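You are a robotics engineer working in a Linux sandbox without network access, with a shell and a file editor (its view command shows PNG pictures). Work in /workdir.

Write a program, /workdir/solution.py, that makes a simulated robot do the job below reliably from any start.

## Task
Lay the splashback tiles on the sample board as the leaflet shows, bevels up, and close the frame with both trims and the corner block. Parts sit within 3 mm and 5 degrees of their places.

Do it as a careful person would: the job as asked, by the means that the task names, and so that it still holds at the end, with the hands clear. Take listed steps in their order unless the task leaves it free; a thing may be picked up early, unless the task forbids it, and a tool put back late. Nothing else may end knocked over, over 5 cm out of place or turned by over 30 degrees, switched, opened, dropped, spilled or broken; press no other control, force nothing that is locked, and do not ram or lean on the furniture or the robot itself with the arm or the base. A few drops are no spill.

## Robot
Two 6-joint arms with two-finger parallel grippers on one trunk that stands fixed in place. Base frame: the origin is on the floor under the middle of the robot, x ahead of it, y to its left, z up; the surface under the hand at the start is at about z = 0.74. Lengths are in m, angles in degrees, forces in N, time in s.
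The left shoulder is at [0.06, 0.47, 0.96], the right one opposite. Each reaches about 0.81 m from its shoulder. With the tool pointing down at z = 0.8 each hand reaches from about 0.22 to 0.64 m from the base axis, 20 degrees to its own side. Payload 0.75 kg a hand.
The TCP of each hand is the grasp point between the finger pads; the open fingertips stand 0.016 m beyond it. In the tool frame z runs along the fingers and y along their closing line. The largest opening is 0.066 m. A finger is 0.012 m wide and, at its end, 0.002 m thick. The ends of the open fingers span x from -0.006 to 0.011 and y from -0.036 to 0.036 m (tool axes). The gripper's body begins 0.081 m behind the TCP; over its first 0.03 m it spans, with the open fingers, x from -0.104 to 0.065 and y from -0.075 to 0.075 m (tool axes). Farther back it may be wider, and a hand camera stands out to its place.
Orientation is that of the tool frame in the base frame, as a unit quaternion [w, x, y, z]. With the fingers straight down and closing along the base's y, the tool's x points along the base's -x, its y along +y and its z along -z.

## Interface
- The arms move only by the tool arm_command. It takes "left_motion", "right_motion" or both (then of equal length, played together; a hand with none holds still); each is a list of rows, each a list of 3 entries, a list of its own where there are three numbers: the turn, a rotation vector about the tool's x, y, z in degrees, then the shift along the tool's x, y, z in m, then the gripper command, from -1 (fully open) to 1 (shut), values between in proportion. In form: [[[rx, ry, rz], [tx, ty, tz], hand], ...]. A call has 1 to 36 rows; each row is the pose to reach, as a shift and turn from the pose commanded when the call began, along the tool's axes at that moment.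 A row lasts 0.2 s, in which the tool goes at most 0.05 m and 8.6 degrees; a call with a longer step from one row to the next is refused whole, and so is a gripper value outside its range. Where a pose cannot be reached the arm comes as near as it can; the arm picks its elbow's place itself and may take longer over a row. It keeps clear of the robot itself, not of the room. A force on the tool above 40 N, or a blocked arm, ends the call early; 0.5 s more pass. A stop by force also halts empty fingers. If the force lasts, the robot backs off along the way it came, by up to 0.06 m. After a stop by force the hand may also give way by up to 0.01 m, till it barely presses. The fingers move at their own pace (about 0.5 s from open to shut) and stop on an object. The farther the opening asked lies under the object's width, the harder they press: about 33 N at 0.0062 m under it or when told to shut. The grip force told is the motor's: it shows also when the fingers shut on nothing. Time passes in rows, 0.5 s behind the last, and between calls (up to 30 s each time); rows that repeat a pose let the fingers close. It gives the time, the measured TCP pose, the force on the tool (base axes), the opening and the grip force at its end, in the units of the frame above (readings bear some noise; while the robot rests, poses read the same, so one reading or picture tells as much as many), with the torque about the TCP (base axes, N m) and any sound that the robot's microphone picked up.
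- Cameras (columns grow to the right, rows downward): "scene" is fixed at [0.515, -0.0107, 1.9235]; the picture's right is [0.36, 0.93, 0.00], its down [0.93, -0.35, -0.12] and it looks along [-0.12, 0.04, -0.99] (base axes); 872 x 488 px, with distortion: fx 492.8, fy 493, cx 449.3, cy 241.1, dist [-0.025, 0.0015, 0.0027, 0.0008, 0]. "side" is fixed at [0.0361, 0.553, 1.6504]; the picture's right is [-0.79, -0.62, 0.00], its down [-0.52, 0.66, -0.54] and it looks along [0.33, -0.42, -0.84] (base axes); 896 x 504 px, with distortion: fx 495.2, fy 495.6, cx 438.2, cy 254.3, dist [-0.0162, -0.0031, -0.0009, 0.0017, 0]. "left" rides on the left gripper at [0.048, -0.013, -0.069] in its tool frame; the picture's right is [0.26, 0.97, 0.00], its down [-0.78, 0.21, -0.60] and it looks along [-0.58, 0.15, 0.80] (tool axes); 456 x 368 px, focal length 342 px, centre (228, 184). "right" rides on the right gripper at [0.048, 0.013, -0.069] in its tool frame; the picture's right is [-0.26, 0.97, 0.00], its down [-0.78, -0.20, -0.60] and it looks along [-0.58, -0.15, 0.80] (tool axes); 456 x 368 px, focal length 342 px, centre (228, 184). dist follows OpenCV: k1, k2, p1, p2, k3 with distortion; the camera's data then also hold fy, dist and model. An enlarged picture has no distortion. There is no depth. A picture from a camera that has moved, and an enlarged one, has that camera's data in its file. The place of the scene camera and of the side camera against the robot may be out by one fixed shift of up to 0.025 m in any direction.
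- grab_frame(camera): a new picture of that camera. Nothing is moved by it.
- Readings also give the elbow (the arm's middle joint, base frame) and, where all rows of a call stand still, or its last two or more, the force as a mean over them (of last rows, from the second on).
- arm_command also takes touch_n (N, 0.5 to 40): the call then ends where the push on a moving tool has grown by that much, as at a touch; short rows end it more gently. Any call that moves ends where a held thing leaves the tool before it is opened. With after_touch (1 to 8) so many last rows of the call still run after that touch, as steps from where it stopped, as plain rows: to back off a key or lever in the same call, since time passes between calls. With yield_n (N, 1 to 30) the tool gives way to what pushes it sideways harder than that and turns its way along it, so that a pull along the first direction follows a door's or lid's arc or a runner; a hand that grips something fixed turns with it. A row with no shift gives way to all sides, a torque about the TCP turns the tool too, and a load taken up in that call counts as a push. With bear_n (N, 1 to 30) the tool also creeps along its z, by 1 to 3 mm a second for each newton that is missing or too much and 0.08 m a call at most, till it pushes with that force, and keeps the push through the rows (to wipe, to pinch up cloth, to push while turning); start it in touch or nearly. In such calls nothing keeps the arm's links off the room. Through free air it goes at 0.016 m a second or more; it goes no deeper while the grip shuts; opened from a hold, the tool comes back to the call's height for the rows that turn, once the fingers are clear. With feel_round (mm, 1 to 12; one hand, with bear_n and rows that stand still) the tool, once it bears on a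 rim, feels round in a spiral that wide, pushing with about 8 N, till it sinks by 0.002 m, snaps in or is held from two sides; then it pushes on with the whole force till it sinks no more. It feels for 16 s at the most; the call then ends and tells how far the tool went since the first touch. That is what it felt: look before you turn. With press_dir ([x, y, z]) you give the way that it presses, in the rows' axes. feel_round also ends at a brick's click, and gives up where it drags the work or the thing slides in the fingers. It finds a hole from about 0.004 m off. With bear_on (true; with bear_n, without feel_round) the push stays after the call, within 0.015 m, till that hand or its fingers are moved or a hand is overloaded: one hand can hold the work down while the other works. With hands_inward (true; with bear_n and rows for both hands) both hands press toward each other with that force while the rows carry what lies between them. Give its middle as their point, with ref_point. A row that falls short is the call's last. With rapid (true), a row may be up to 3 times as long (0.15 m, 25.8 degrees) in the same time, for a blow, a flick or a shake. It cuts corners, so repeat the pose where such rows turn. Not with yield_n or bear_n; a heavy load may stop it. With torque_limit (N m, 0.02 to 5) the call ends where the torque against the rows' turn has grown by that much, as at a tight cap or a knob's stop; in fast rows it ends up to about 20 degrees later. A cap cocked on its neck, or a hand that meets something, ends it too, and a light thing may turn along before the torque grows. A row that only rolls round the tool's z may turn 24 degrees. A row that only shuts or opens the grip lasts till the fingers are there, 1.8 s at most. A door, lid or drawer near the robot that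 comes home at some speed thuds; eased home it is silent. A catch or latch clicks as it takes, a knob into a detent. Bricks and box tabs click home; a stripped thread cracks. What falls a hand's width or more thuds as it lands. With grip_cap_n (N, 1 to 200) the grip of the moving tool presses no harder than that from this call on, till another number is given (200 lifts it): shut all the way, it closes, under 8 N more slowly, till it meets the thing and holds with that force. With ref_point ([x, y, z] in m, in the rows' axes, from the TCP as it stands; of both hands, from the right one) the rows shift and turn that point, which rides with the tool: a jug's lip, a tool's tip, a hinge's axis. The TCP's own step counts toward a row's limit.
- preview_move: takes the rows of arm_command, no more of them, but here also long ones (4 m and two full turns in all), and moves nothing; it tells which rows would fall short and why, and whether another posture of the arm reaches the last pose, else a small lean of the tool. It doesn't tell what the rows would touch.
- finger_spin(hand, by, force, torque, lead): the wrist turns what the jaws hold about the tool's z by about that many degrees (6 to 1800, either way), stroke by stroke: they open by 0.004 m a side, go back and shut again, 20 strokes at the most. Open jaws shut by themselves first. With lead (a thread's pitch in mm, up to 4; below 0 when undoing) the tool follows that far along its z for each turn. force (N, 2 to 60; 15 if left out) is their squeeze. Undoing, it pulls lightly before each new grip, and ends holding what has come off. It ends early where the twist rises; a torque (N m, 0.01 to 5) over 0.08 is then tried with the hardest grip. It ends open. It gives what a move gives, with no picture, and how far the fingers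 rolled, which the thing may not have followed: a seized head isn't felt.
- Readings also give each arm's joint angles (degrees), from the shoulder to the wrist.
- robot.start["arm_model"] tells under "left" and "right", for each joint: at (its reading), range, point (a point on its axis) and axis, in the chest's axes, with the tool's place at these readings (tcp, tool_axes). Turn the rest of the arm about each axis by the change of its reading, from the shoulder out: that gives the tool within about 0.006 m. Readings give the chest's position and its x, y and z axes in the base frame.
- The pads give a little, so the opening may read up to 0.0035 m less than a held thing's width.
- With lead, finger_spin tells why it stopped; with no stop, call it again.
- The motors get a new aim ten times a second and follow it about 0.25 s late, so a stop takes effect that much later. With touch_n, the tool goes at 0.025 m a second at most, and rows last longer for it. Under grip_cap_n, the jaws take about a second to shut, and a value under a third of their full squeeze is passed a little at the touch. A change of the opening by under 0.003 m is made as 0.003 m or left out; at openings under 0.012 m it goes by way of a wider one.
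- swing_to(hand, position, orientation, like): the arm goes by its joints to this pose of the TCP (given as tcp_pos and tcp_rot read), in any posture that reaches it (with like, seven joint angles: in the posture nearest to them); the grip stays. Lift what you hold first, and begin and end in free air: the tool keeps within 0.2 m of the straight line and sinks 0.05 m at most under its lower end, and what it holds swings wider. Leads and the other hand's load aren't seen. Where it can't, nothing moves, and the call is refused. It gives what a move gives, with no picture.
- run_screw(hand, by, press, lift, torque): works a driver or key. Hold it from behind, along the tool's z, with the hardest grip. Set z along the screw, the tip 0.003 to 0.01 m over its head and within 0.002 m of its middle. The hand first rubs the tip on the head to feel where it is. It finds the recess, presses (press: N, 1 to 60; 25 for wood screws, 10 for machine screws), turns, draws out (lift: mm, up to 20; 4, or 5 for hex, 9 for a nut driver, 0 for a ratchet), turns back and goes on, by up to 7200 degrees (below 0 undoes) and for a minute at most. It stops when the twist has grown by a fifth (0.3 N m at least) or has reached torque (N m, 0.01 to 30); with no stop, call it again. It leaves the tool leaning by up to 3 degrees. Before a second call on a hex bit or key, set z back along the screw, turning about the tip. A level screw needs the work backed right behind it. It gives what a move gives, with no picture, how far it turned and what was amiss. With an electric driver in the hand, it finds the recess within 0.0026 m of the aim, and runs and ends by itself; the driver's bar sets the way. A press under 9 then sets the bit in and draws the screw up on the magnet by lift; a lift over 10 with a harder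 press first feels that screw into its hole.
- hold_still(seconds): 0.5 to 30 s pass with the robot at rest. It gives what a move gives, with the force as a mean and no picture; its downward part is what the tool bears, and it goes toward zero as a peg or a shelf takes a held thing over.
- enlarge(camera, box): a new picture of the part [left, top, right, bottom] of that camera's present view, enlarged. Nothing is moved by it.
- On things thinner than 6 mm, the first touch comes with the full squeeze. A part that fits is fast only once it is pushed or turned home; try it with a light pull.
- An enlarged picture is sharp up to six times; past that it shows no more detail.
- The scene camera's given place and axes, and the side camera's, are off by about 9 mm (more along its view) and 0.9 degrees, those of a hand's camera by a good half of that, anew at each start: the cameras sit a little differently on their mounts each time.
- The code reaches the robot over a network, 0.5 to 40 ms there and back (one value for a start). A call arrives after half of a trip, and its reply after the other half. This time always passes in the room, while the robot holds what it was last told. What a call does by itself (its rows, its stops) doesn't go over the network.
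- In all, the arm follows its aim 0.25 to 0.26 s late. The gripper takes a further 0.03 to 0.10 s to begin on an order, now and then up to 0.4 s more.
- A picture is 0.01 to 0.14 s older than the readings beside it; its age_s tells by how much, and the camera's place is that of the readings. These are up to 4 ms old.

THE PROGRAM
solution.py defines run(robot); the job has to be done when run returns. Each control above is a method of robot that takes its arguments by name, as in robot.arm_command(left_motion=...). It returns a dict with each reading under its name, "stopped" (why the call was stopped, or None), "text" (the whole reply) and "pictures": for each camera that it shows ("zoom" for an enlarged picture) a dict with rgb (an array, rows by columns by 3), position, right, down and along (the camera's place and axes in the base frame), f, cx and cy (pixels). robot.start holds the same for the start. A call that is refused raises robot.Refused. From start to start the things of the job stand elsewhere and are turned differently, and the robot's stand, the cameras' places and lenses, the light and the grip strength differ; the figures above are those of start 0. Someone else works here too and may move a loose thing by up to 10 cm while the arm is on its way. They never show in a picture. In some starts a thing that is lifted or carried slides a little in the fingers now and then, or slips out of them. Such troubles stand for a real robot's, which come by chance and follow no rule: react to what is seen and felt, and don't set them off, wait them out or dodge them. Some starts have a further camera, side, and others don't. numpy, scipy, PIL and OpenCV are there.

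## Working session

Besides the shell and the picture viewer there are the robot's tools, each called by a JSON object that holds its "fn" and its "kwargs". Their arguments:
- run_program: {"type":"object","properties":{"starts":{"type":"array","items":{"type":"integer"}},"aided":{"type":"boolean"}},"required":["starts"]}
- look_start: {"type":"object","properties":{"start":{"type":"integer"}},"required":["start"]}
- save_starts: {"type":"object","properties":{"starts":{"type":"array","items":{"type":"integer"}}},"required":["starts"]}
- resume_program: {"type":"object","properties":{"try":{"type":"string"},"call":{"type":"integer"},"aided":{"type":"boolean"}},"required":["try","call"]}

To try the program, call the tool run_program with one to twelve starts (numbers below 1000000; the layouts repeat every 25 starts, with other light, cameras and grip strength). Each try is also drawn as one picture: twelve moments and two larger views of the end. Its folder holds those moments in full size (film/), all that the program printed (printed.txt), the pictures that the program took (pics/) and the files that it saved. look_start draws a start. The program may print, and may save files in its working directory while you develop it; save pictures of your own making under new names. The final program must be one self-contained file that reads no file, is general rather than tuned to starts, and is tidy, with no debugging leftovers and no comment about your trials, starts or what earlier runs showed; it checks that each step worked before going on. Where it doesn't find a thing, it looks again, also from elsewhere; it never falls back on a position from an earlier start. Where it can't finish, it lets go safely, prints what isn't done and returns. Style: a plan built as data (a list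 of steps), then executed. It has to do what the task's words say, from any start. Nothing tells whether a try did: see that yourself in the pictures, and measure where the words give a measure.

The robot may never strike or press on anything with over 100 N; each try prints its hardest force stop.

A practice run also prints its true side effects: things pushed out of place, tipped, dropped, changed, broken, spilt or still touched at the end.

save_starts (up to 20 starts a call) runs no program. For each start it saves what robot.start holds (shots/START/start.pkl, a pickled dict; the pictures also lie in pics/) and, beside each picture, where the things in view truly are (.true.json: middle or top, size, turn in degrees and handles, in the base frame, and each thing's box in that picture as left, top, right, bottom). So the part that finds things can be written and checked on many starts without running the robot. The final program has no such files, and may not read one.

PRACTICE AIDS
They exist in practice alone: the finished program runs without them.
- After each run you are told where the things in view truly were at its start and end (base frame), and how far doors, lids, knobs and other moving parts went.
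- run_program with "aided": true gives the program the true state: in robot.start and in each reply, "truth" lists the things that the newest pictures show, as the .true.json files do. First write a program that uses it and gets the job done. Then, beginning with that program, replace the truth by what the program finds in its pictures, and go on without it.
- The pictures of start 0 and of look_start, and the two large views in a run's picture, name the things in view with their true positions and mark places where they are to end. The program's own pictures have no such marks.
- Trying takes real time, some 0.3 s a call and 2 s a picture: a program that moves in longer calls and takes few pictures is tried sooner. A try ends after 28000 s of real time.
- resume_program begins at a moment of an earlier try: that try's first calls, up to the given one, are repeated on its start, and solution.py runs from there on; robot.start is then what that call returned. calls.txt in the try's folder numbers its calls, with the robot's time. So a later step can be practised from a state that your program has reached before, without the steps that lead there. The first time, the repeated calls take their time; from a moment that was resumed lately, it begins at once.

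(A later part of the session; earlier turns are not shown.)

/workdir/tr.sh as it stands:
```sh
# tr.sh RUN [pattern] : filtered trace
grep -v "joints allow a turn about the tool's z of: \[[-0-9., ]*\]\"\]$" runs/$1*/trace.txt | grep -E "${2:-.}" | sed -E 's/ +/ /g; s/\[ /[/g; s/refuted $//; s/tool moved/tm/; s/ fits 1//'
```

```bash
cd /workdir && cat src/i_hands.py
```

```text
# ---------------------------------------------------------------- what the hands do

NEARBY = spread(0.8, 0.01, 0.01, 0.8)
HELD = np.array([6 * MM, 0.3 * MM, 3 * MM, 0.3 * DEG, 4 * DEG, 0.15 * DEG])
# Spin against the arm's heading, and tilt, of the views by which an arm learns its errors.
CALIBRATION = np.array([(0, 10), (70, 6), (140, -22), (-30, 25), (-85, 12)]) * DEG
PRESS_FORCE, PUSH_FORCE, FLOOR_FRICTION, TIP_STIFFNESS = 10.0, 30.0, 0.5, 2.0 / MM
HOVER, PIN_ENTRY, PIN_ENTERED, PIN_APPROACH = 15.5 * MM, 12.8 * MM, 10.3 * MM, 6.5 * MM
# How far below its release a load is sent on its pins, with the force along it and the turn that rock it there.
ROCKING = np.array([(0, 3, 0), (1.5, 0, 1.5), (3, 4, 0), (4, 0, 2)]) * (MM, 1, DEG)
PIN_SEARCH = np.array([(0, 0), (0, 0), (0.7, 0), (-0.7, 0), (0, 0.9), (0, -0.9), (1.4, 0), (-1.4, 0),
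                       (0.6, 0.6), (-0.6, -0.6), (0.6, -0.6), (-0.6, 0.6)]) * MM


def park_joints(side):
    sign = np.sign(SHOULDERS[side][1])
    return joints_for(side, frame(rot_z(-sign * 90 * DEG) @ DOWN, (0.08, 0.2 * sign, 1.02)))


def level_miss(pose, goal, points):
    """How far, seen from above, these points lie from where the goal would have them."""
    return (apply(pose, points) - apply(goal, points))[:, :2].ravel()


class Hands:
    """Moves one arm at a time while the other waits out of the scene camera's view."""

    def __init__(self, robot, room):
        self.robot, self.room = robot, room
        self.arms = [Arm(robot, side) for side in SHOULDERS]
        self.planner = Planner(room, self.arms)
        self.gone = []

    def outline(self, arm, opening=None):
        """Points of the hand and its load, in the tool frame."""
        points = hand_points(arm.width if opening is None else opening)
        return points if arm.load is None else np.vstack([points, apply(inverse(arm.grip), arm.load.shape.corners)])

    def hoisted(self, pose, points):
        return shifted(pose, UP * max(self.room.ceiling - apply(pose, points)[:, 2].min(), 0))

    def travel(self, arm, pose, opening=None):
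        """Rises clear of all things and goes to the pose, or to above it where it lies lower."""
        for other in self.arms:
            if other is not arm:
                self.park(other)
        arm.busy, points = True, np.vstack([self.outline(arm), self.outline(arm, opening)])
        start = self.hoisted(arm.tool, points)
        rise = arm.line(arm.tool, start, 0.08) if start[2, 3] > arm.tool[2, 3] + 6 * MM else []
        if rise and opening not in (None, arm.opening):
            arm.follow(rise)
            rise = []
        goal = arm.joints_at(self.hoisted(pose, points))
        arm.follow(rise + self.planner.route(arm, arm.joints_at(start), goal, points), opening)
        if arm.load:
            arm.load.pose = arm.tool @ inverse(arm.grip)
        if np.abs((arm.q - np.clip(goal, JOINT_LOW, JOINT_HIGH)) * JOINT_LEVER).max() > 0.03:
            raise Trouble(f"the {arm.side} arm does not get where it is sent")

    def withdraw(self, arm):
        """Rises clear of all things, and makes sure of the commanded pose."""
        points = self.outline(arm)
        arm.glide(self.hoisted(arm.tool, points))
        arm.swing(arm.aim)

    def park(self, arm):
        if arm.busy:
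            if arm.calibrated:
                self.put_aside(arm)
                self.travel(arm, arm.tool_at(park_joints(arm.side)), OPEN)
            arm.swing(park_joints(arm.side))
            arm.busy = False

    def picture(self, arm):
        return View(self.robot.grab_frame(camera=arm.side)["pictures"][arm.side])

    def glance(self, arm):
        """A view past the fingers, and where the camera is expected to be for it."""
        view = self.picture(arm)
        hide_fingers(view, arm.mount, arm.width)
        view.screens = [Thing("leaflet", self.room.leaflet @ frame(rot_x(90 * DEG)))]
        return view, arm.expected_camera(view)

    def look(self, arm, part=None, guesses=(), rough=False):
        """Corrects the arm's errors, notes what has gone, and finds the part from the best (pose, doubt) guess."""
        view, expected = self.glance(arm)
        camera, covariance, _ = expected
        start = align_roughly(view, camera, self.room.things) if rough else camera
        results, carried = [], part is not None and part is arm.load
        for pose, doubt in guesses or [(None, None)]:
            known = [thing for thing in self.room.things if thing is not part]
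            others = [replace(thing) for thing in known]
            twins = [replace(part, pose=pose)] if part else []
            doubts = {**dict.fromkeys(others[1:], NEARBY), **dict.fromkeys(twins, doubt)}
            found = fit([view], camera, covariance, others + twins, doubts,
                        (20, 12, 8, 4, 2, 2) if rough else (14, 8, 4, 2, 2), start, carried)
            self.gone = [thing for thing, copy in zip(known + [part], others + twins) if found.refutes(copy)]
            present = others[:1] + [thing for thing in others[1:] if not found.refutes(thing)]
            surprise = difference(found.camera, camera)
            plausible = surprise @ np.linalg.solve(covariance, surprise) < 20
            if plausible and found.share(*present, *twins) > 0.6 and all(
                    found.confirms(twin, 6 if carried else 10)
                    and twin.place[2] > self.room.support(twin.place) - 1.5 * MM for twin in twins):
                merit = sum(found.matched[twin].sum() for twin in twins) * (0.85 if doubt is ASKEW else 1)
                results.append((merit * (0.7 if carried and results else 1), found, twins))
                if found.share(*twins) > 0.85:
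                    break
        if not results:
            return False
        _, found, twins = max(results, key=lambda result: result[0])
        arm.learn(expected, found)
        if part:
            part.pose = arm.tool @ arm.mount @ inverse(found.camera) @ twins[0].pose if carried else twins[0].pose
        return True

    def inspect(self, arm, part, rotation):
        """Finds a part from close by: lying flat if the picture allows it, else askew."""
        lookout = self.planner.lookout(arm, rotation, part.place)
        if lookout is None:
            raise Trouble(f"there is no place from which to look at the {part.kind}")
        self.travel(arm, lookout, OPEN)
        level = flat(*part.place[:2], self.room.support(part.place), yaw_of(part.pose))
        guesses = [(pose, LYING) for pose in near_misses(level, part.shape)]
        guesses.insert(len(guesses) if self.room.rests(part) else 0, (part.pose, ASKEW))
        if not self.look(arm, part, guesses):
            raise Trouble(f"the {part.kind} is not where it should be")

    def scout(self):
        """Goes over the table with the hands' cameras, for parts that the scene camera has not found."""
        for y, x in itertools.product(np.arange(-0.6, 0.61, 0.2), (0.3, 0.48, 0.66)):
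            sight = np.array([x, y, TABLE_Z])
            arm = min(self.arms, key=lambda arm: np.linalg.norm(sight - SHOULDERS[arm.side]))
            pose = self.planner.lookout(arm, rot_z(arm.bearing(sight)) @ DOWN, sight, 0.17)
            if pose is not None and self.room.missing(*STOCK):
                self.travel(arm, pose, OPEN)
                self.look(arm)
                view, (camera, *_) = self.glance(arm)
                self.room.mask(view, camera)
                self.room.search([view], camera)

    def calibrate(self, arm):
        """Finds the camera's place on the hand, then the arm's errors from views that agree with each other."""
        shoulder, board = SHOULDERS[arm.side], self.room.board.pose
        corner = apply(board, np.clip(apply(inverse(board), shoulder), (-0.17, -0.27, 0), (-0.03, -0.03, 0)))
        sights = sorted((p.place for p in self.room.parts), key=lambda p: np.linalg.norm(p - (corner + shoulder) / 2))
        fitting, agreed = 0, []
        for (spin, tilt), sight in zip(itertools.cycle(CALIBRATION), [corner] * 2 + sights[:2] + [corner] + sights):
            if agreed.count(False) == 2 or not any(agreed):
                arm.doubt, agreed = np.diag(ERROR_SPREAD ** 2), []
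            rotation = rot_z(arm.bearing(sight) + spin) @ rot_y(-tilt) @ DOWN
            lookout = self.planner.lookout(arm, rotation, sight, 0.12 if agreed else 0.2)
            if lookout is None:
                continue
            self.travel(arm, lookout, OPEN)
            if fitting < 0.7:
                shots = []
                for opening in (OPEN / 2, OPEN):
                    arm.set_fingers(opening)
                    shots.append((self.picture(arm), arm.width))
                arm.mount, fitting = fit_mount(shots, camera_mount(arm.side))
            agreed.append(fitting >= 0.7 and self.look(arm, rough=True))
            if sum(agreed) == len(CALIBRATION):
                arm.calibrated = True
                return
        raise Trouble(f"the {arm.side} arm cannot be calibrated")

    def check_load(self, arm):
        if not -5 * MM < arm.width - arm.load.shape.size[1] < 2 * MM:
            raise Trouble(f"the {arm.load.kind} is not held")

    def check_presence(self, part):
        if part in self.gone:
            raise Trouble(f"the {part.kind} has gone from under the hand")

    def take(self, arm, part, grip):
        width = part.shape.size[1]
        self.travel(arm, part.pose @ grip, width + GRASP_ROOM)
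        self.look(arm, part, [(part.pose, NEARBY)])
        self.check_presence(part)
        tool = part.pose @ grip
        arm.settle(lambda pose: level_miss(pose, tool, [TIP]), 2.5 * MM, 2)
        if arm.descend(tool) > 3 * MM:
            raise Trouble(f"the fingers do not get down round the {part.kind}")
        arm.set_fingers(width - 9 * MM)
        miss = (part.place - (arm.tool @ inverse(grip))[:3, 3]) @ arm.tool[:3, :3]
        arm.load, arm.grip, arm.source = part, squared(grip @ frame(None, -miss)), part.pose
        self.check_load(arm)

    def look_at_load(self, arm, closely=False):
        """Finds how the load lies in the fingers; only the scene camera tells how far along a trim is held."""
        part, grip = arm.load, squared(arm.grip)
        trim = part.kind.endswith("trim")
        self.check_load(arm)
        slips = [flat(slide * MM, 0, 0) for slide in ((0,) if trim else (0, -6, 6, -12, 12))]
        slips += [frame(rot_y(angle * DEG)) for angle in (-10, 10)]
        doubt = HELD * (1, 1, 1, 1, min(part.shape.size[0] / 0.05, 1), 1)
        if not self.look(arm, part, [(arm.tool @ inverse(grip) @ slip, doubt) for slip in slips]):
            raise Trouble(f"the {part.kind} does not lie well in the fingers")
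        if trim:
            part.pose = part.pose @ flat((inverse(part.pose) @ arm.tool - grip)[0] @ np.r_[TIP, 1], 0, 0)
            if closely:
                self.room.refine(part)
        arm.grip = inverse(part.pose) @ arm.tool

    def choose(self, arm, spots):
        """The best of the spots for the load as it is held, and the load's pose there."""
        _, spot, pose = self.planner.hold(arm, arm.load, arm.grip, spots)
        if spot is None:
            raise Trouble(f"the {arm.load.kind} cannot be set down as it is held")
        return spot, pose

    def lower(self, arm, height):
        """Brings the load straight down until its middle would be at this height."""
        arm.glide(shifted(arm.tool, UP * (height - (arm.tool @ inverse(arm.grip))[2, 3])), 0.03, free=False)
        arm.load.pose = arm.tool @ inverse(arm.grip)

    def release(self, arm):
        """Opens the fingers; a toppled part that is let go on its edge falls on to its face as they draw back."""
        part, arm.load = arm.load, None
        arm.set_fingers(part.shape.size[1] + RELEASE_ROOM)
        middle = apply(part.pose, part.shape.solids[0].middle)
        if part.toppled and part.pose[2, 2] < 0.8:
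            arm.glide(arm.tool @ flat(0, 0, -25 * MM), 0.03)
            part.toppled = False
        part.pose = flat(*middle[:2], self.room.support(middle), yaw_of(part.pose))

    def set_down(self, arm, pose):
        """Lowers the load on to a level place; tells whether it has met nothing on the way."""
        corners = arm.load.shape.corners
        arm.glide(shifted(pose, UP * HOVER) @ arm.grip)
        arm.settle(lambda tool: level_miss(tool @ inverse(arm.grip), pose, corners), 1.0 * MM, 5)
        self.lower(arm, pose[2, 3] - 2 * MM)
        return apply(arm.load.pose - pose, corners)[:, 2].max() < 4.5 * MM

    def thread(self, arm, pose, drop):
        """Lowers the load over its pins; tells whether they have entered.

        The shoulder alone brings it to them: its arc is known beforehand, however the joint jerks.
        """
        def arrival(tool):
            q = arm.joints_at(tool)
            return arm.tool_at(q + arm.dip(q, (tool @ inverse(arm.grip) - entry)[2, 3])) @ inverse(arm.grip)

        def height():
            return (arm.tool @ inverse(arm.grip) - pose)[2, 3]

        part, entry = arm.load, shifted(pose, UP * PIN_ENTRY)
        holes, q = [(x, 0, 0) for x in part.shape.holes], arm.joints_at(entry @ arm.grip)
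        arm.glide(arm.tool_at(q - arm.dip(q, PIN_APPROACH)))
        self.look_at_load(arm, closely=True)
        arm.settle(lambda tool: level_miss(arrival(tool), entry, holes), 0.7 * MM, 8)
        q, start = arm.q, height()
        for depth in start - np.array([6, 3]) * MM:
            if height() > PIN_ENTERED:
                arm.follow(np.linspace(arm.q, q + arm.dip(q, depth), 6)[1:], free=False)
        if height() > PIN_ENTERED:
            return False
        for depth, force, spin in ROCKING:
            arm.glide(shifted(pose, UP * (drop - depth)) @ arm.grip, 0.03, free=False)
            if height() < drop + 1.2 * MM:
                break
            arm.rock(pose[:3, 0] * force, spin)
        arm.glide(arm.tool, free=False)
        self.look_at_load(arm)
        misses = np.abs(apply(part.pose, holes) - apply(pose, holes))
        return misses[:, 2].mean() < 6.5 * MM + drop / 2 and (misses < (3.5 * MM, 3.5 * MM, TRIM_HEIGHT)).all()

    def put(self, arm, spots):
        """Brings the load to one of the spots, and lets go only once it is down."""
        part = arm.load
        for offset in PIN_SEARCH if spots[0].drop else PIN_SEARCH[:2]:
            _, pose = self.choose(arm, spots)
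            self.travel(arm, pose @ arm.grip)
            self.look_at_load(arm)
            spot, pose = self.choose(arm, spots)
            if np.abs(level_miss(part.pose, pose, [(-0.1, 0, 0), (0.1, 0, 0)])).max() > 0.02:
                self.travel(arm, pose @ arm.grip)
                self.look_at_load(arm)
            if self.thread(arm, pose @ flat(*offset, 0), spot.drop) if spot.drop else self.set_down(arm, pose):
                return self.release(arm)
        raise Trouble(f"the {part.kind} does not go down")

    def put_aside(self, arm):
        """Sets the load down without a look at it: on a free place, or else where it was taken."""
        part = arm.load
        if part and arm.width < arm.opening + 2 * MM:
            self.room.parts.remove(part)
            arm.load = None
        elif part:
            spots = itertools.islice(self.planner.free_spots(part), 120)
            _, spot, pose = self.planner.hold(arm, part, arm.grip, spots)
            pose = pose if spot else arm.source
            self.travel(arm, pose @ arm.grip)
            self.lower(arm, pose[2, 3])
            self.release(arm)

    def carry(self, plan):
        arm, part, planned = plan.arm, plan.part, plan.pose
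        part.pose = planned
        self.inspect(arm, part, (part.pose @ plan.grip)[:3, :3])
        if np.abs(level_miss(part.pose, planned, part.shape.corners)).max() < 4 * MM:
            self.take(arm, part, plan.grip)
            self.put(arm, plan.spots)

    def poise(self, arm, start):
        """Brings the shut fingertips over the start of a stroke, after a look from there."""
        self.travel(arm, start, OPEN)
        self.look(arm)
        arm.set_fingers(0.0)
        arm.settle(lambda pose: level_miss(pose, start, [TIP]), 2 * MM, 2)

    def push(self, stroke, ahead, expected):
        """Pushes a tile by its side, stopping short at first because the joints move in jerks; it forces nothing."""
        def shortfall(pose):
            return np.maximum((apply(end, [TIP]) - apply(pose, [TIP])) @ ahead, 0)

        arm, tile, start, end = stroke.arm, stroke.part, stroke.start, shifted(stroke.start, stroke.shift)
        self.poise(arm, start)
        self.check_presence(tile)
        if arm.descend(start) > 3.5 * MM:
            raise Trouble(f"the fingers do not get down beside the {tile.kind}")
        arm.glide(shifted(end, -ahead * 0.8 * MM), 0.025, free=False)
        for _ in range(3):
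            if np.linalg.norm(arm.force) + TIP_STIFFNESS * shortfall(arm.tool) > PUSH_FORCE:
                arm.troubles.append(arm.aim)
                break
            arm.settle(shortfall, 0.35 * MM, 1)
        arm.glide(shifted(arm.tool, UP * 0.03 - ahead * 3 * MM), 0.08)
        tile.pose = expected

    def bear_on(self, stroke):
        """Presses the shut fingertips on a part's top and draws them along, if the stroke has a shift."""
        arm, start = stroke.arm, shifted(stroke.start, -UP * 1.5 * MM)
        self.poise(arm, start)
        arm.glide(shifted(start, UP * 4 * MM))
        start = shifted(start, UP * max((arm.tool - start)[2, 3] - 4 * MM, 0) * (arm.force[2] > 11))
        down = -UP * PRESS_FORCE
        along = down + unit(stroke.shift) * PRESS_FORCE * FLOOR_FRICTION
        forces = [*np.linspace(0 * down, down, 6), down, along]
        arm.follow(arm.line(arm.tool, start, 0.02) + [arm.loaded(arm.joints_at(start), force) for force in forces]
                   + [arm.loaded(q, along) for q in arm.line(start, shifted(start, stroke.shift), 0.035)], free=False)
        height = (arm.tool - stroke.start)[2, 3]
        arm.follow([arm.loaded(arm.q, force) for force in (down, down / 2)]
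                   + arm.line(arm.tool, shifted(arm.tool, UP * 0.03), 0.05))
        return height
```

```bash
cd /workdir && cat src/j_job.py
```

```text
# ---------------------------------------------------------------- the plan

PITCH = 49.5 * MM
# (cost, height) at which to let go on the pins: low, unless the fingers would meet the tiles.
PIN_DROPS = [(0, 3.5 * MM), (1.3, 5 * MM), (2.6, 6.5 * MM), (4, 8 * MM)]


@dataclass(frozen=True)
class Slot:
    """A part's place in the board's frame."""
    kind: str
    x: float
    y: float
    yaw: float
    where: str

    def __str__(self):
        return f"the {self.kind} {self.where}"


@dataclass(frozen=True)
class Step:
    """An action of the job, with where a tile is aimed and how far sideways it may end, in mm from its slot.

    The aim lies a little toward the fixed trims, which leaves the loose trims room.
    """
    action: str
    slots: tuple = ()
    aim: tuple = (1.2, 0.7)
    leeway: tuple = (-0.4, 2.4)


def tile_row(number, *kinds):
    """The slots of a row, from left to right; rows count from the far trim."""
    slots, left = [], 3 * PITCH - SPAN / 2
    for kind in kinds:
        length = PITCH if kind == "half tile" else 2 * PITCH
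        slots.append(Slot(kind, (2.5 - number) * PITCH - DEPTH / 2, left - length / 2, 90 * DEG,
                          f"in row {number}, place {len(slots) + 1}"))
        left -= length
    return tuple(slots)


ROWS = (tile_row(1, "black tile", "black tile", "black tile"),
        tile_row(2, "half tile", "grey tile", "grey tile", "half tile"),
        tile_row(3, "black tile", "green tile", "black tile"),
        tile_row(4, "half tile", "grey tile", "grey tile", "half tile"))
FRAME = (Slot("corner block", NEAR_LINE, RIGHT_LINE, 0.0, "on the corner pin"),
         Slot("long trim", NEAR_LINE, -SPAN / 2, 90 * DEG, "on the near pins"),
         Slot("short trim", -DEPTH / 2, RIGHT_LINE, 0.0, "on the right pins"))
SLOTS = sum(ROWS, ()) + FRAME

# The pins leave no room to bring the last row's right half tile in last: it goes in early and a
# little aside, and the check of the row pushes it home, short of closing all the joints before it.
PLAN = [Step("prepare"),
        *(step for row in ROWS[:3] for step in (*(Step("lay", (slot,)) for slot in row), Step("check", row))),
        Step("lay", ROWS[3][:1]),
        Step("lay", ROWS[3][3:], aim=(0.8, -4.0), leeway=(-6.0, -3.0)),
        Step("lay", ROWS[3][1:2]),
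        Step("lay", ROWS[3][2:3]),
        Step("check", sum(ROWS, ()), aim=(0.8, 0.4)),
        *(Step("pin", (slot,)) for slot in FRAME),
        Step("check", SLOTS, aim=(0.8, 0.4))]


# ---------------------------------------------------------------- doing it

class Job:
    """Each action works from what the room is known to hold, so it can be begun again after trouble."""

    def __init__(self, robot):
        self.room = Room(robot)
        self.hands = Hands(robot, self.room)
        self.planner = self.hands.planner
        self.mishaps = (Trouble, robot.Refused, np.linalg.LinAlgError, cv2.error)
        self.begun = set()

    def place(self, slot, offset=(0, 0)):
        return self.room.board.pose @ flat(slot.x + offset[0], slot.y + offset[1], SLAB, slot.yaw)

    def misfit(self, part, pose):
        """How far each corner lies from where this pose would have it, in the board's axes."""
        pose = min((pose @ turned for turned in part.shape.turns), key=lambda p: -p[:3, 0] @ part.pose[:3, 0])
        return (apply(part.pose, part.shape.corners) - apply(pose, part.shape.corners)) @ self.room.board.pose[:3, :3]

    def fills(self, part, slot, tolerance):
        misfit = self.misfit(part, self.place(slot))
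        return part.kind == slot.kind and np.linalg.norm(misfit.mean(0)) < tolerance and np.abs(misfit).max() < 7 * MM

    def unfinished(self, slots):
        return [slot for slot in slots if not any(self.fills(part, slot, 3 * MM) for part in self.room.parts)]

    def survey(self, part=None):
        """Takes the arms out of the way and looks at the whole table, or at a part and, if it is there, the board."""
        for arm in self.hands.arms:
            self.hands.park(arm)
        if part is None:
            return self.room.survey()
        points = apply(part.pose, part.shape.corners)
        if self.room.support(part.place) > TABLE_Z:
            return self.room.survey(np.vstack([points, [self.place(slot)[:3, 3] for slot in SLOTS]]))
        return self.room.survey(np.vstack([points - 0.03, points + 0.03]))

    def settled(self, part, besides=None):
        return any(self.fills(part, slot, 6.5 * MM) for slot in self.begun - {besides})

    def aside(self, part):
        return self.room.rests(part) and self.room.support(part.place) == TABLE_Z

    def candidates(self, slot):
        """The parts that are free to go into the slot; one that lies on the board or on another comes alone."""
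        def free():
            return [part for part in self.room.parts if part.kind == slot.kind and not self.settled(part, slot)]

        if self.room.stale or not free():
            self.survey()
            if self.room.missing(*STOCK):
                self.hands.scout()
        if not free():
            raise Trouble(f"no {slot.kind} is seen")
        goal = self.place(slot)[:3, 3]
        parts = sorted(free(), key=lambda part: (self.aside(part), np.linalg.norm(part.place - goal)))
        return parts if self.aside(parts[0]) else parts[:1]

    def clearing(self, parts):
        """A carry that takes the first of these parts that can be taken to a free place at its side of the table."""
        carries = (self.planner.carry([part], self.planner.table_spots(part, near=(0.35, np.sign(part.place[1]) * 0.3)))
                   for part in parts)
        return next(filter(None, carries), None)

    def fetch(self, parts, spots):
        """Moves one of the parts on its way: carried, or else dragged; or takes away what may be in that way."""
        others = sorted((part for part in self.room.parts if part not in parts and not self.settled(part)),
                        key=lambda part: abs(part.place[1]))
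        move = (self.planner.carry(parts, spots)
                or self.clearing(part for part in others if not self.aside(part))
                or cheapest(filter(None, (self.planner.drag(part, spots) for part in parts)))
                or self.clearing(part for part in others if abs(part.place[1]) < 0.15))
        if move is None:
            raise Trouble(f"no {parts[0].kind} can be reached")
        if isinstance(move, Carry):
            self.hands.carry(move)
        else:
            self.hands.inspect(move.arm, move.part, move.start[:3, :3])
            move = self.planner.drag(move.part, spots) or move
            self.hands.bear_on(move)
            move.part.pose = shifted(move.part.pose, move.shift)
        self.survey(move.part)

    def prepare(self, step):
        self.survey()
        for arm in self.hands.arms[::-1]:
            self.hands.calibrate(arm)

    def lay(self, step):
        """Brings a tile near its slot and pushes it home; tells whether anything had to be moved."""
        (slot,), (right, left) = step.slots, step.leeway
        goal, nudges = self.place(slot, np.multiply(step.aim, MM)), 0
        for moves in range(20):
            tile, *_ = tiles = self.candidates(slot)
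            misfit = self.misfit(tile, goal) / MM
            off, (xs, ys) = np.abs(misfit.mean(0)[:2]), (misfit[:, :2] + step.aim).T
            near = np.abs(misfit).max() < 4.5 and self.room.rests(tile)
            home = xs.min() > -0.4 and right < ys.min() and ys.max() < left
            if near and (home or nudges == 4):
                return moves > 0
            push = self.planner.push(tile, goal, 0.4 * MM * nudges) if off.min() < 15 and off.max() < 115 else None
            if push:
                self.hands.push(*push)
                self.survey(tile)
                nudges += near
            elif near:
                return moves > 0
            else:
                self.fetch(tiles, self.planner.staging(tile, goal))
        raise Trouble(f"{slot} does not go home")

    def press(self, part, along, draw=0.0):
        """Bears on a part near this place along it, and draws it so far that way; tells how high it stays."""
        contacts = [(1 - share, share * along) for share in (0.85, 0.6, 0.3, 0)]
        stroke = self.planner.press(part, contacts, part.pose[:3, 0] * np.sign(along) * draw)
        if stroke is None:
            raise Trouble(f"the {part.kind} cannot be pressed")
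        height = self.hands.bear_on(stroke)
        if height < -4 * MM:
            raise Trouble(f"the {part.kind} is not under the fingers")
        return height

    def pin(self, step):
        """Sets a trim or the block on its pins and presses it down, which tells whether it is seated."""
        slot, = step.slots
        for _ in range(10):
            part, = self.candidates(slot)
            if part.toppled:
                self.fetch([part], self.planner.tipped_spots(part))
                continue
            if np.abs(self.misfit(part, self.place(slot))).max() > 2.5 * MM:
                self.fetch([part], [Spot(cost, self.place(slot), drop) for cost, drop in PIN_DROPS])
                continue
            holes = part.shape.holes
            heights = [self.press(part, hole) for hole in holes]
            if np.ptp(heights) > 3 * MM:
                # One end rests on its neighbour, and drops when it is drawn off that.
                self.press(part, holes[np.argmin(heights)], 4 * MM)
                heights = [self.press(part, hole) for hole in holes]
            if max(heights) < 2.2 * MM:
                return True
            part.pose = shifted(part.pose, UP * max(np.mean(heights), 3 * MM))
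        raise Trouble(f"{slot} does not go down")

    def check(self, step):
        """Looks at the whole table from above, and puts right what is amiss in these slots."""
        for _ in range(3):
            self.survey()
            amiss = [self.lay(Step("lay", (slot,), step.aim)) for slot in step.slots if slot not in FRAME]
            amiss += [self.pin(Step("pin", (slot,))) for slot in self.unfinished(step.slots) if slot in FRAME]
            if not any(amiss):
                break

    def let_go(self):
        """Sets down whatever is still held, and takes the hands away."""
        self.room.stale = True
        for arm in self.hands.arms:
            for _ in range(3):
                try:
                    if arm.busy and arm.calibrated:
                        self.hands.withdraw(arm)
                    self.hands.park(arm)
                except self.mishaps as mishap:
                    print(f"While letting go: {mishap}.")

    def do(self, step):
        """Does a step, beginning it again from a new look after trouble; tells whether that worked."""
        self.begun.update(step.slots)
        for arm in self.hands.arms:
            arm.troubles = []
        for attempt in range(9):
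            try:
                if attempt == 4:
                    self.prepare(step)
                getattr(self, step.action)(step)
                return True
            except self.mishaps as mishap:
                print(f"Trouble: {mishap}.")
                for arm in self.hands.arms:
                    arm.troubles += [arm.aim] * arm.busy
                self.let_go()
        return False


def run(robot):
    job = Job(robot)
    for step in PLAN:
        if not job.do(step) and step.action != "check":
            break
    job.let_go()
    left = job.unfinished(SLOTS) if job.room.board else SLOTS
    print("Not done: " + "; ".join(map(str, left)) + "." if left else "All tiles are laid and the frame is closed.")
```

```bash
cd /workdir && bash tr.sh 037_start188 | awk '$2>=770 && $2<=1060' | cut -c1-220 | head -150
```

```text
1207.3 770 rock: slot[1.8 2. 5.9] max 6.1 b(-205.2 -303.8 17.5 | 0.3 0.6 -90.4) F [-4. -5. 12.5]
1208.4 771 follow: slot[1.8 2.1 6. ] max 6.1 b(-205.2 -303.7 17.6 | 0.4 0.5 -90.4) F [-2.7 -4.9 12.8]
1208.4 771 glide: miss [1.7 2.2 6.4] rot [0.5 -0.4 -0.4] F [-2.7 -4.9 12.8]
1208.4 771 ROCK slot[1.8 2.1 6. ] max 6.1 b(-205.2 -303.7 17.6 | 0.4 0.5 -90.4) F [-2.7 -4.9 12.8]
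1212.1 772 rock: slot[1.7 2.1 5.9] max 6.1 b(-205.3 -303.7 17.5 | 0.5 0.5 -89.4) F [-4. -6.4 13.3]
1213.0 773 follow: slot[1.6 2. 6. ] max 6.1 b(-205.4 -303.8 17.6 | 0.5 0.5 -89.0) F [-1.8 -1.2 0. ]
1213.0 773 glide: miss [-0.1 -0.1 0.1] rot [0. 0. 0.4] F [-1.8 -1.2 0. ]
1213.0 774 look#210 True fits 7 share 0.89 of 124 tm [-0.1 -0. -0. ] [0. 0. 0.] corner block [3. 13.] [4. 15.] vs guess [0.4 0.1 0.2 0.2 0. -0. ] b(-205.7 -303.7 17.8 | 0.4 0.7 -89.0) slot[1.3 2.1 6.2] max 6.3 
1213.0 774 thread: drop 3.5 True
1214.4 775 set_fingers: asked 22.5 width 22.2 force 0.0
1224.2 779 survey: pics to #211; 17 parts, missing []; laid: 0:0.3,0.6/-0.1 1:0.5,1.1/0.2 2:0.5,1.6/-0.0 3:0.7,0.8/-0.2 4:0.6,0.8/0.1 5:1.1,1.3/-0.1 6:1.1,1.9/0.1 7:0.6,0.8/0.1 8:0.8,1.0/0.4 9:1.4,1.4/-0.2 10:0.1,0.9/0.1
1224.2 779 BEAR_ON right at [347.7 -57.8 780.7] shift [0. -0. -0.] tilt 0
1233.8 781 look#212 True share 0.98 of 442 tm [0.2 0.3 -0.3] [-0.1 0.1 0. ] 
1235.2 782 set_fingers: asked 0.0 width 0.0 force 23.1
1235.2 782 settle x0 [-0.9 -0.3] -> [-0.9 -0.3]
1236.2 783 glide: miss [-0.4 1.1 0.9] rot [0.3 -0.1 -0.1] F [1.6 1.5 2.5]
1241.2 785 bear_on: height 3.0
1241.2 785 CARRY right corner block [346.1 -60.6 754.6] cost 0.0 tilt 0 off 0 spots 4
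1243.8 787 look#213 True share 0.98 of 642 tm [-0.3 0.2 0.1] [-0.1 -0.1 -0. ] corner block [12. 16.] [12. 16.] vs guess [-0.4 1.2 -2.7 3.2 1.5 0.6] b(-207.0 -304.5 11.9 | 1.4 -3.3 91.8) slot[-0. 1.3 0.3] max 1.6 
1243.8 787 TAKE 
1245.2 789 look#214 True share 0.85 of 294 tm [-0.1 -0.1 0.1] [-0. -0. 0.] corner block [12. 16.] [12. 16.] vs guess [-0.1 -0.1 -0. 0. -0. 0. ] b(-207.2 -304.6 11.9 | 1.4 -3.3 91.8) slot[-0.2 1.2 0.3] max 1.5 
1245.2 789 settle x0 [-1.1 -0.8] -> [-1.1 -0.8]
1246.5 790 glide: miss [0.2 0.3 -0.5] rot [0. 0.1 0.2] F [-4.3 -5.7 3. ]
1246.5 790 descend: miss [0.2 0.3 -0.5] rot [0. 0.1 0.2] F [-4.3 -5.7 3. ]
1247.6 791 set_fingers: asked 6.5 width 15.3 force 31.4
1247.6 791 take: width 15.3 miss [0. 0.2 -0.8] rot [-0.1 0.2 0.2] F [-6.1 -8.6 3.8]
1247.6 791 PUT 
1249.3 792 follow: slot[-0.3 1.2 26.6] max 26.6 b(-207.3 -304.6 38.2 | -0.0 -0.2 90.2) F [-6.3 -7.2 0.3]
1249.3 793 look#215 True share 0.67 of 265 tm [-0. -0. 0.1] [-0. -0. 0.] corner block [1. 14.] [2. 14.] vs guess [-0.5 -2.4 2.7 -0.1 -0. -0.1] b(-207.8 -307.1 40.9 | -0.1 -0.0 90.1) slot[-0.8 -1.3 29.3] max 29.4 
1253.8 794 follow: slot[-1.3 0.5 28.2] max 28.2 b(-208.3 -305.3 39.8 | 0.1 -0.0 179.5) F [5.1 7.2 -2.5]
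1253.8 795 look#216 True share 0.95 of 139 tm [0.3 -0.3 -0.2] [0.1 0. -0. ] corner block [1. 13.] [2. 14.] vs guess [1.1 -1. 1.5 0. -0.3 -0.1] b(-207.2 -305.8 41.3 | 0.1 0.3 179.5) slot[-0.2 -0. 29.7] max 29.8 
1254.8 796 follow: slot[-0.4 2. 16.6] max 16.7 b(-207.4 -303.8 28.2 | -0.2 0.2 -179.7) F [0.6 0.7 4.1]
1254.8 796 glide: miss [-1.8 -0.1 -2.8] rot [-0.4 0.2 0.3] F [0.6 0.7 4.1]
1254.8 797 look#217 True fits 7 share 0.94 of 116 tm [-0.1 0. 0.1] [0. 0. -0.] corner block [1. 13.] [2. 13.] vs guess [0.8 -0.8 2. 0.1 -0.1 -0. ] b(-206.5 -303.9 30.2 | -0.4 0.3 -179.7) slot[0.5 1.9 18.6] max 18.7 
1256.7 799 settle x2 [-0.8 0.1] -> [-0.5 0.3]
1258.2 800 follow: slot[0.7 2.4 18.2] max 18.3 b(-206.3 -303.4 29.8 | -0.4 0.6 -179.7) F [-4. -5.2 18.1]
1259.8 801 follow: slot[0.8 2.5 18.2] max 18.3 b(-206.2 -303.3 29.8 | -0.4 0.6 -179.4) F [-2.2 -2.3 20. ]
1259.8 801 thread: drop 3.5 False
1261.5 802 follow: slot[0.5 1.2 28.1] max 28.1 b(-206.5 -304.6 39.7 | -0.0 0.2 -179.8) F [-5.9 -7.5 0.9]
1261.5 803 look#218 True fits 7 share 0.98 of 128 tm [0. 0. -0.] [0. 0. -0.] corner block [1. 13.] [1. 13.] vs guess [3.9 -1. 2.4 0.2 -9.8 -0.1] b(-202.6 -304.8 42.1 | -0.0 10.0 -180.0) slot[4.4 1. 30.5] max 31.8 
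1263.3 804 follow: slot[1.9 2.9 20.3] max 20.5 b(-205.1 -302.9 31.9 | -0.5 0.7 -179.8) F [-5.6 -6.8 1.6]
1263.3 804 glide: miss [0.4 0.9 0.9] rot [-0. -0.2 0.2] F [-5.6 -6.8 1.6]
1263.3 805 look#219 False fits 7 share 0.86 of 116 tm [-0. 0. 0.] [-0. -0. -0.] corner block [0. 11.] [2. 12.] vs guess [2.5 -2.9 10.1 -0.4 -9.3 -0.4] b(-202.6 -304.8 42.1 | -0.0 10.0 -180.0) slot[4.4 1. 30.5] max 31.8 
1263.3 805 !! trouble in thread the corner block does not lie well in the fingers
1263.3 805 !! trouble in put the corner block does not lie well in the fingers
1263.3 805 !! trouble in carry the corner block does not lie well in the fingers
1263.3 805 PRINT Trouble: the corner block does not lie well in the fingers.
1263.3 805 LET_GO 
1264.7 806 follow: slot[2.6 3.5 30.4] max 30.6 b(-204.4 -302.3 42.0 | -0.5 0.6 -179.6) F [0.6 -0.3 -5. ]
1264.7 806 glide: miss [0.7 0.6 0.4] rot [-0.1 0.1 0.1] F [0.6 -0.3 -5. ]
1269.7 808 follow: slot[-1.2 1. 30.4] max 31.1 b(-208.2 -304.8 42.0 | 1.5 -3.4 91.5) F [4.3 5.8 -4.6]
1271.6 809 follow: slot[-1.8 4.5 8.3] max 9.0 b(-208.8 -301.3 19.9 | 1.3 -4.1 91.6) F [-4.1 -5.8 14.5]
1271.6 809 glide: miss [-0.7 3.5 8.1] rot [0.7 -0.2 0.1] F [-4.1 -5.8 14.5]
1274.0 810 set_fingers: asked 22.5 width 21.9 force 0.1
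1280.0 822 survey: pics to #228; 17 parts, missing []; laid: 0:0.4,0.7/-0.1 1:0.5,1.1/0.1 2:0.5,1.6/-0.1 3:0.7,0.8/-0.1 4:0.6,0.8/0.1 5:1.1,1.2/-0.0 6:1.1,1.9/0.1 7:0.5,0.8/0.2 8:0.9,1.0/0.5 9:1.5,1.4/0.3 10:0.0,1.0/0.1 
1280.0 822 CARRY right corner block [343.7 -48.3 751.6] cost 2.4 tilt 30 off -2 spots 4
1289.6 824 look#229 True share 0.89 of 982 tm [-0.5 0.1 -0.2] [-0. -0. 0.1] corner block [12. 13.] [12. 16.] vs guess [0.1 0.5 0. 0. 0. 0.2] b(-208.8 -292.8 11.6 | -0.0 -0.0 92.1) slot[-1.8 13. -0. ] max 13.3 
1289.6 824 TAKE 
1291.1 826 look#230 True share 0.86 of 513 tm [0.2 -0. 0.1] [0. 0.1 0.1] corner block [12. 14.] [12. 16.] vs guess [0.1 -0.1 -0. 0. 0. 0. ] b(-208.7 -293.0 11.6 | -0.0 -0.0 92.2) slot[-1.7 12.8 -0. ] max 13.1 
1291.1 826 settle x0 [-2.3 -1.2] -> [-2.3 -1.2]
1292.4 827 glide: miss [-0.4 -1.4 1.2] rot [-0.1 0.1 0.2] F [-4.9 -6.1 5.3]
1293.8 829 descend: miss [-0.1 -1.2 1.2] rot [0. 0.2 0.1] F [-5.9 -8.3 8. ]
1295.0 830 set_fingers: asked 6.5 width 15.3 force 30.2
1295.0 830 take: width 15.3 miss [1.3 -0.6 1.2] rot [0.2 -0.2 0.1] F [-2.3 -3.6 3.7]
1295.0 830 PUT 
1302.7 831 follow: slot[-0.6 0.1 26. ] max 26.0 b(-207.6 -305.7 37.6 | -0.0 0.3 -0.2) F [-3.6 -6.9 1.7]
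1302.7 832 look#231 True fits 7 share 0.85 of 222 tm [0. 0.3 0.1] [-0. 0. -0.1] corner block [1. 12.] [3. 14.] vs guess [-1.5 0.7 0.8 0.1 0.1 -0.1] b(-209.1 -305.0 38.4 | 0.0 0.4 -0.3) slot[-2.1 0.8 26.8] max 26.8 
1304.2 833 follow: slot[1.3 2.3 19.1] max 19.2 b(-205.7 -303.5 30.7 | 0.6 -0.2 -0.4) F [1. 0.1 1.5]
1304.2 833 glide: miss [0.3 0. -0.1] rot [-0.1 0.2 -0.4] F [1. 0.1 1.5]
1304.2 834 look#232 True share 0.89 of 186 tm [-0.1 -0.3 -0.1] [-0. -0. -0.] corner block [1. 13.] [2. 14.] vs guess [-1.2 -0.2 0.5 0.1 0.2 -0.1] b(-206.9 -304.1 31.2 | 0.5 0.0 -0.6) slot[0.1 1.7 19.6] max 19.7 
1305.0 835 settle x1 [-1. -0.7] -> [-0.2 -0.3]
1306.5 836 follow: slot[-0.1 1. 13.1] max 13.2 b(-207.1 -304.8 24.7 | 0.4 -0.2 0.3) F [-1.7 0. 11.1]
1308.0 837 follow: slot[-0. 1.1 13.1] max 13.1 b(-207.0 -304.7 24.7 | 0.2 0.0 0.3) F [-4.7 -5.8 13.6]
1308.0 837 thread: drop 3.5 False
1309.6 838 follow: slot[-1.6 3.8 29.4] max 29.5 b(-208.6 -302.0 41.0 | 0.7 0.2 -0.4) F [2.3 6.3 -4.6]
1309.6 839 look#233 True share 0.92 of 257 tm [0. 0.2 0. ] [0. -0. -0.] corner block [1. 14.] [2. 14.] vs guess [-1.6 0.3 1. 0.1 0.3 -0.1] b(-210.3 -301.8 42.0 | 0.8 0.5 -0.3) slot[-3.3 4. 30.4] max 30.5 
1310.6 840 follow: slot[0.2 3.2 17.6] max 17.8 b(-206.8 -302.6 29.2 | 0.8 -0.3 0.3) F [0.5 1.2 2.4]
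1310.6 840 glide: miss [-0.9 0.9 -1.6] rot [0.1 -0. 0.3] F [0.5 1.2 2.4]
1310.6 841 look#234 True share 0.90 of 196 tm [0.1 -0.2 0.1] [-0. -0. -0.] corner block [1. 14.] [2. 14.] vs guess [-1.4 0. 0.9 0.1 0.3 -0.1] b(-208.2 -302.7 30.2 | 0.8 -0.1 0.3) slot[-1.2 3.1 18.6] max 18.7 
1311.4 842 settle x1 [-2.2 1.1] -> [0.2 -0.7]
1312.9 843 follow: slot[0.7 0.3 14.8] max 14.8 b(-206.3 -305.5 26.4 | 0.2 -0.1 0.4) F [-4.4 -4.8 13.9]
1314.5 844 follow: slot[1.3 0.6 14.5] max 14.5 b(-205.7 -305.2 26.1 | 0.0 -0.1 0.4) F [-3.1 -5. 13. ]
1314.5 844 thread: drop 3.5 False
1316.0 845 follow: slot[0.4 1.1 31. ] max 31.1 b(-206.6 -304.7 42.6 | 0.5 0.0 -0.1) F [0.4 0.1 -3.6]
1316.0 846 look#235 True fits 7 share 0.87 of 242 tm [0.1 0.2 0. ] [-0. -0. 0.] corner block [1. 13.] [3. 14.] vs guess [4.2 0.6 -2. 0.1 0.5 -0.1] b(-202.4 -304.4 40.6 | 0.4 0.5 -0.1) slot[4.6 1.4 29. ] max 29.1 
1317.5 847 follow: slot[2.2 3.7 20.2] max 20.4 b(-204.8 -302.1 31.8 | 0.9 -0.3 0.1) F [0.6 1.5 2.6]
1317.5 847 glide: miss [0.5 1.3 0.9] rot [0.3 -0. 0.1] F [0.6 1.5 2.6]
1317.5 848 look#236 True fits 7 share 0.90 of 202 tm [-0. -0.1 -0. ] [-0. -0. -0.] corner block [1. 12.] [3. 14.] vs guess [0.1 0.2 -0.3 0.1 0.7 -0.1] b(-204.7 -302.3 31.5 | 0.9 0.3 0.1) slot[2.3 3.5 19.9] max 20.1 
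1318.7 849 settle x1 [0.5 1.1] -> [-0.2 -0.7]
1320.2 850 follow: slot[-1.8 -0.1 8.9] max 9.1 b(-208.8 -305.9 20.5 | -0.2 1.1 -0.1) F [0.2 -2.6 4.5]
1321.2 851 follow: slot[-0.6 0.5 4.1] max 4.1 b(-207.6 -305.3 15.7 | 0.1 0.1 -0.0) F [0.1 1.6 3.2]
1321.2 851 glide: miss [-1.3 0.5 0.6] rot [0.1 0.1 -0. ] F [0.1 1.6 3.2]
1322.1 852 follow: slot[-1.5 0.7 3.3] max 3.3 b(-208.5 -305.1 14.9 | 0.3 0.2 0.0) F [1.8 2. -1.5]
1322.1 852 glide: miss [-0.9 0.1 -0.8] rot [0.2 0.1 0. ] F [1.8 2. -1.5]
1322.1 853 look#237 True fits 7 share 0.96 of 188 tm [0.3 -0. 0. ] [-0. 0. 0.] corner block [1. 13.] [3. 14.] vs guess [-0. 0.2 0.2 0.1 0.3 -0.2] b(-208.6 -305.2 15.1 | 0.3 0.5 -0.1) slot[-1.6 0.6 3.5] max 3.6 
1322.1 853 thread: drop 3.5 True
1323.7 854 set_fingers: asked 22.5 width 22.5 force 0.0
1330.3 858 survey: pics to #238; 17 parts, missing []; laid: 0:0.3,0.6/-0.1 1:0.4,1.1/0.2 2:0.4,1.7/-0.0 3:0.6,0.9/0.2 4:0.5,0.8/0.1 5:1.0,1.3/-0.1 6:1.0,1.9/0.1 7:0.6,0.7/0.1 8:0.9,1.0/0.5 9:1.3,1.4/0.2 10:0.1,1.0/-0.1 
1330.3 858 BEAR_ON right at [347.3 -58.1 780.7] shift [0. 0. 0.] tilt 0
1339.8 860 look#239 True share 0.98 of 448 tm [-0.2 -0. -0.2] [-0. 0.1 0. ] 
1341.2 861 set_fingers: asked 0.0 width 0.0 force 25.8
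1341.2 861 settle x0 [0.5 0.2] -> [0.5 0.2]
1342.1 862 glide: miss [1.1 -0. 0.5] rot [-0.1 0. 0.2] F [0.8 0.6 4.3]
1347.2 864 bear_on: height 2.6
1347.2 864 CARRY right corner block [345.6 -60.9 754.6] cost 0.0 tilt 0 off 0 spots 4
1349.7 866 look#240 True share 0.99 of 661 tm [-0.2 0.3 0.1] [-0.1 -0.1 -0. ] corner block [12. 16.] [12. 16.] vs guess [0.1 1.3 -2.5 3. 1.4 0.4] b(-207.0 -304.7 12.1 | 1.3 -3.0 90.2) slot[-0. 1.1 0.5] max 1.2 
1349.7 866 TAKE 
1351.1 868 look#241 True share 0.79 of 326 tm [0.2 -0.1 0. ] [0. -0. 0.] corner block [11. 16.] [12. 16.] vs guess [-0.1 -0.1 -0. 0. -0. 0.1] b(-207.1 -304.8 12.1 | 1.3 -3.0 90.3) slot[-0.1 1. 0.5] max 1.1 
1351.1 868 settle x0 [2.2 -1.3] -> [2.2 -1.3]
1352.3 869 glide: miss [2. 0. 0.8] rot [0.1 -0.1 0. ] F [1.7 0.9 1.9]
1352.3 869 descend: miss [2. 0. 0.8] rot [0.1 -0.1 0. ] F [1.7 0.9 1.9]
1353.5 870 set_fingers: asked 6.5 width 15.0 force 25.6
1353.5 870 take: width 15.0 miss [-0.7 0.3 0.2] rot [0. 0.2 0.1] F [1.8 0.8 9.7]
1353.5 870 PUT 
1355.2 871 follow: slot[-1.1 -0.6 27.1] max 27.2 b(-208.1 -306.4 38.7 | -0.1 0.2 90.1) F [-4.8 -6.9 0.4]
1355.2 872 look#242 True share 0.65 of 262 tm [0. 0. 0.] [0. 0. 0.] corner block [1. 14.] [2. 14.] vs guess [-0.2 -2. 2.1 0.2 -0. -0.1] b(-208.3 -308.4 40.8 | -0.2 0.0 90.1) slot[-1.3 -2.6 29.2] max 29.2 
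1359.6 873 follow: slot[0.3 1.8 27.1] max 27.2 b(-206.7 -304.0 38.7 | -0.3 0.0 -180.0) F [5.6 7.3 -3.6]
1359.6 874 look#243 True share 0.95 of 142 tm [-0.3 -0.2 -0.1] [0.1 0. -0. ] corner block [1. 14.] [2. 14.] vs guess [0.5 -0.7 1.5 0. -0.1 -0. ] b(-206.3 -304.5 40.2 | -0.3 0.2 -179.9) slot[0.7 1.3 28.6] max 28.7 
1360.6 875 follow: slot[0.8 1.5 21.3] max 21.4 b(-206.2 -304.3 32.9 | -0.8 0.5 -179.9) F [1. 1.6 2.8]
1360.6 875 glide: miss [-0.6 -0.6 1.9] rot [0.2 -0.1 0.1] F [1. 1.6 2.8]
1360.6 876 look#244 True fits 7 share 0.95 of 127 tm [0. 0.1 -0.1] [-0. 0. 0.] corner block [1. 12.] [2. 14.] vs guess [0.5 -0.5 0.8 0. -0.2 -0.1] b(-205.7 -304.4 33.7 | -0.9 0.7 -180.0) slot[1.3 1.4 22.1] max 22.3 
1362.5 878 settle x2 [-0.7 -1.5] -> [0.3 -0.7]
1364.0 879 follow: slot[2. -1.9 10.1] max 10.2 b(-205.0 -307.7 21.7 | -0.4 0.5 -180.0) F [1.2 -0.9 4.7]
1365.1 880 follow: slot[2.4 -1.7 5.5] max 5.5 b(-204.6 -307.5 17.1 | -0.1 0.2 179.8) F [-4.3 -6.7 3.1]
1365.1 880 glide: miss [2.4 -1.7 1.9] rot [0.1 -0.2 -0.2] F [-4.3 -6.7 3.1]
1365.1 880 ROCK slot[2.4 -1.7 5.5] max 5.5 b(-204.6 -307.5 17.1 | -0.1 0.2 179.8) F [-4.3 -6.7 3.1]
1368.8 881 rock: slot[2.9 -0.5 5.2] max 5.2 b(-204.1 -306.3 16.8 | -0.2 0.3 179.6) F [-1.7 -3.9 4.7]
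1369.8 882 follow: slot[3. -0.5 5.1] max 5.1 b(-204.0 -306.3 16.7 | -0.2 0.3 179.7) F [2.3 0.6 11.4]
1369.8 882 glide: miss [3. -0.5 3. ] rot [0.2 -0.3 -0.3] F [2.3 0.6 11.4]
1369.8 882 ROCK slot[3. -0.5 5.1] max 5.1 b(-204.0 -306.3 16.7 | -0.2 0.3 179.7) F [2.3 0.6 11.4]
1373.5 883 rock: slot[3.1 -0.4 5. ] max 5.1 b(-203.9 -306.2 16.6 | -0.3 0.4 -179.9) F [2.5 1.3 12. ]
1374.4 884 follow: slot[3. -0.5 5. ] max 5.0 b(-204.0 -306.3 16.6 | -0.2 0.3 179.8) F [-4.6 -9. 7.6]
1374.4 884 glide: miss [3. -0.4 4.4] rot [0.2 -0.3 -0.2] F [-4.6 -9. 7.6]
1374.4 884 ROCK slot[3. -0.5 5. ] max 5.0 b(-204.0 -306.3 16.6 | -0.2 0.3 179.8) F [-4.6 -9. 7.6]
1378.2 885 rock: slot[3.6 -0.6 4.7] max 4.7 b(-203.4 -306.4 16.3 | -0.1 0.4 179.4) F [-5.5 -8.7 8. ]
1379.3 886 follow: slot[3.7 -0.4 4.6] max 4.7 b(-203.3 -306.2 16.2 | -0.2 0.4 179.4) F [2.6 0.8 13.1]
1379.3 886 glide: miss [3.7 -0.3 5.1] rot [0.2 -0.4 -0.5] F [2.6 0.8 13.1]
1380.2 887 follow: slot[3.7 -0.6 4.6] max 4.7 b(-203.3 -306.4 16.2 | -0.2 0.4 179.4) F [-0.1 1.5 -1.9]
1380.2 887 glide: miss [0. -0.2 0. ] rot [-0. -0. -0.] F [-0.1 1.5 -1.9]
1380.2 888 look#245 True share 0.92 of 105 tm [0. -0.1 0.1] [0. 0. 0.] corner block [1. 13.] [2. 14.] vs guess [0.5 -0.8 1. 0.1 -0.3 -0. ] b(-202.7 -306.6 17.2 | -0.3 0.7 179.5) slot[4.3 -0.8 5.6] max 5.7 
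1380.2 888 thread: drop 3.5 False
1392.3 890 follow: slot[-1.4 -0.2 29.1] max 29.1 b(-208.4 -306.0 40.7 | -0.1 -0.0 -89.8) F [5.3 6.6 -3.2]
1392.3 891 look#246 True fits 7 share 0.88 of 139 tm [0.2 0.3 0.3] [0. -0.1 -0. ] corner block [1. 10.] [1. 13.] vs guess [0.3 0.2 0.7 0.3 0. -0.1] b(-208.8 -305.8 41.4 | -0.1 0.3 -89.9) slot[-1.8 0. 29.8] max 29.8 
1393.6 892 follow: slot[1.2 1.8 18.2] max 18.3 b(-205.8 -304.0 29.8 | 0.3 0.4 -89.9) F [-4.3 -7.1 2.1]
1393.6 892 glide: miss [-0.3 -0.2 -1.2] rot [-0.2 0.1 0.1] F [-4.3 -7.1 2.1]
1393.6 893 look#247 True share 0.95 of 133 tm [-0. -0.3 0.1] [0. -0. -0.] corner block [1. 12.] [1. 13.] vs guess [0.3 -0. 0.4 0.4 0.1 -0.2] b(-205.7 -304.0 30.2 | 0.4 0.7 -89.9) slot[1.3 1.8 18.6] max 18.8 
1393.6 893 settle x0 [0. -0.1] -> [0. -0.1]
1395.2 894 follow: slot[0.3 3.4 12.2] max 12.3 b(-206.7 -302.4 23.8 | 0.3 0.7 -89.8) F [2.3 3.3 4. ]
1396.8 895 follow: slot[0. 3.2 11.2] max 11.3 b(-207.0 -302.6 22.8 | 0.3 0.6 -89.7) F [4.5 7.4 5.2]
1396.8 895 thread: drop 3.5 False
```

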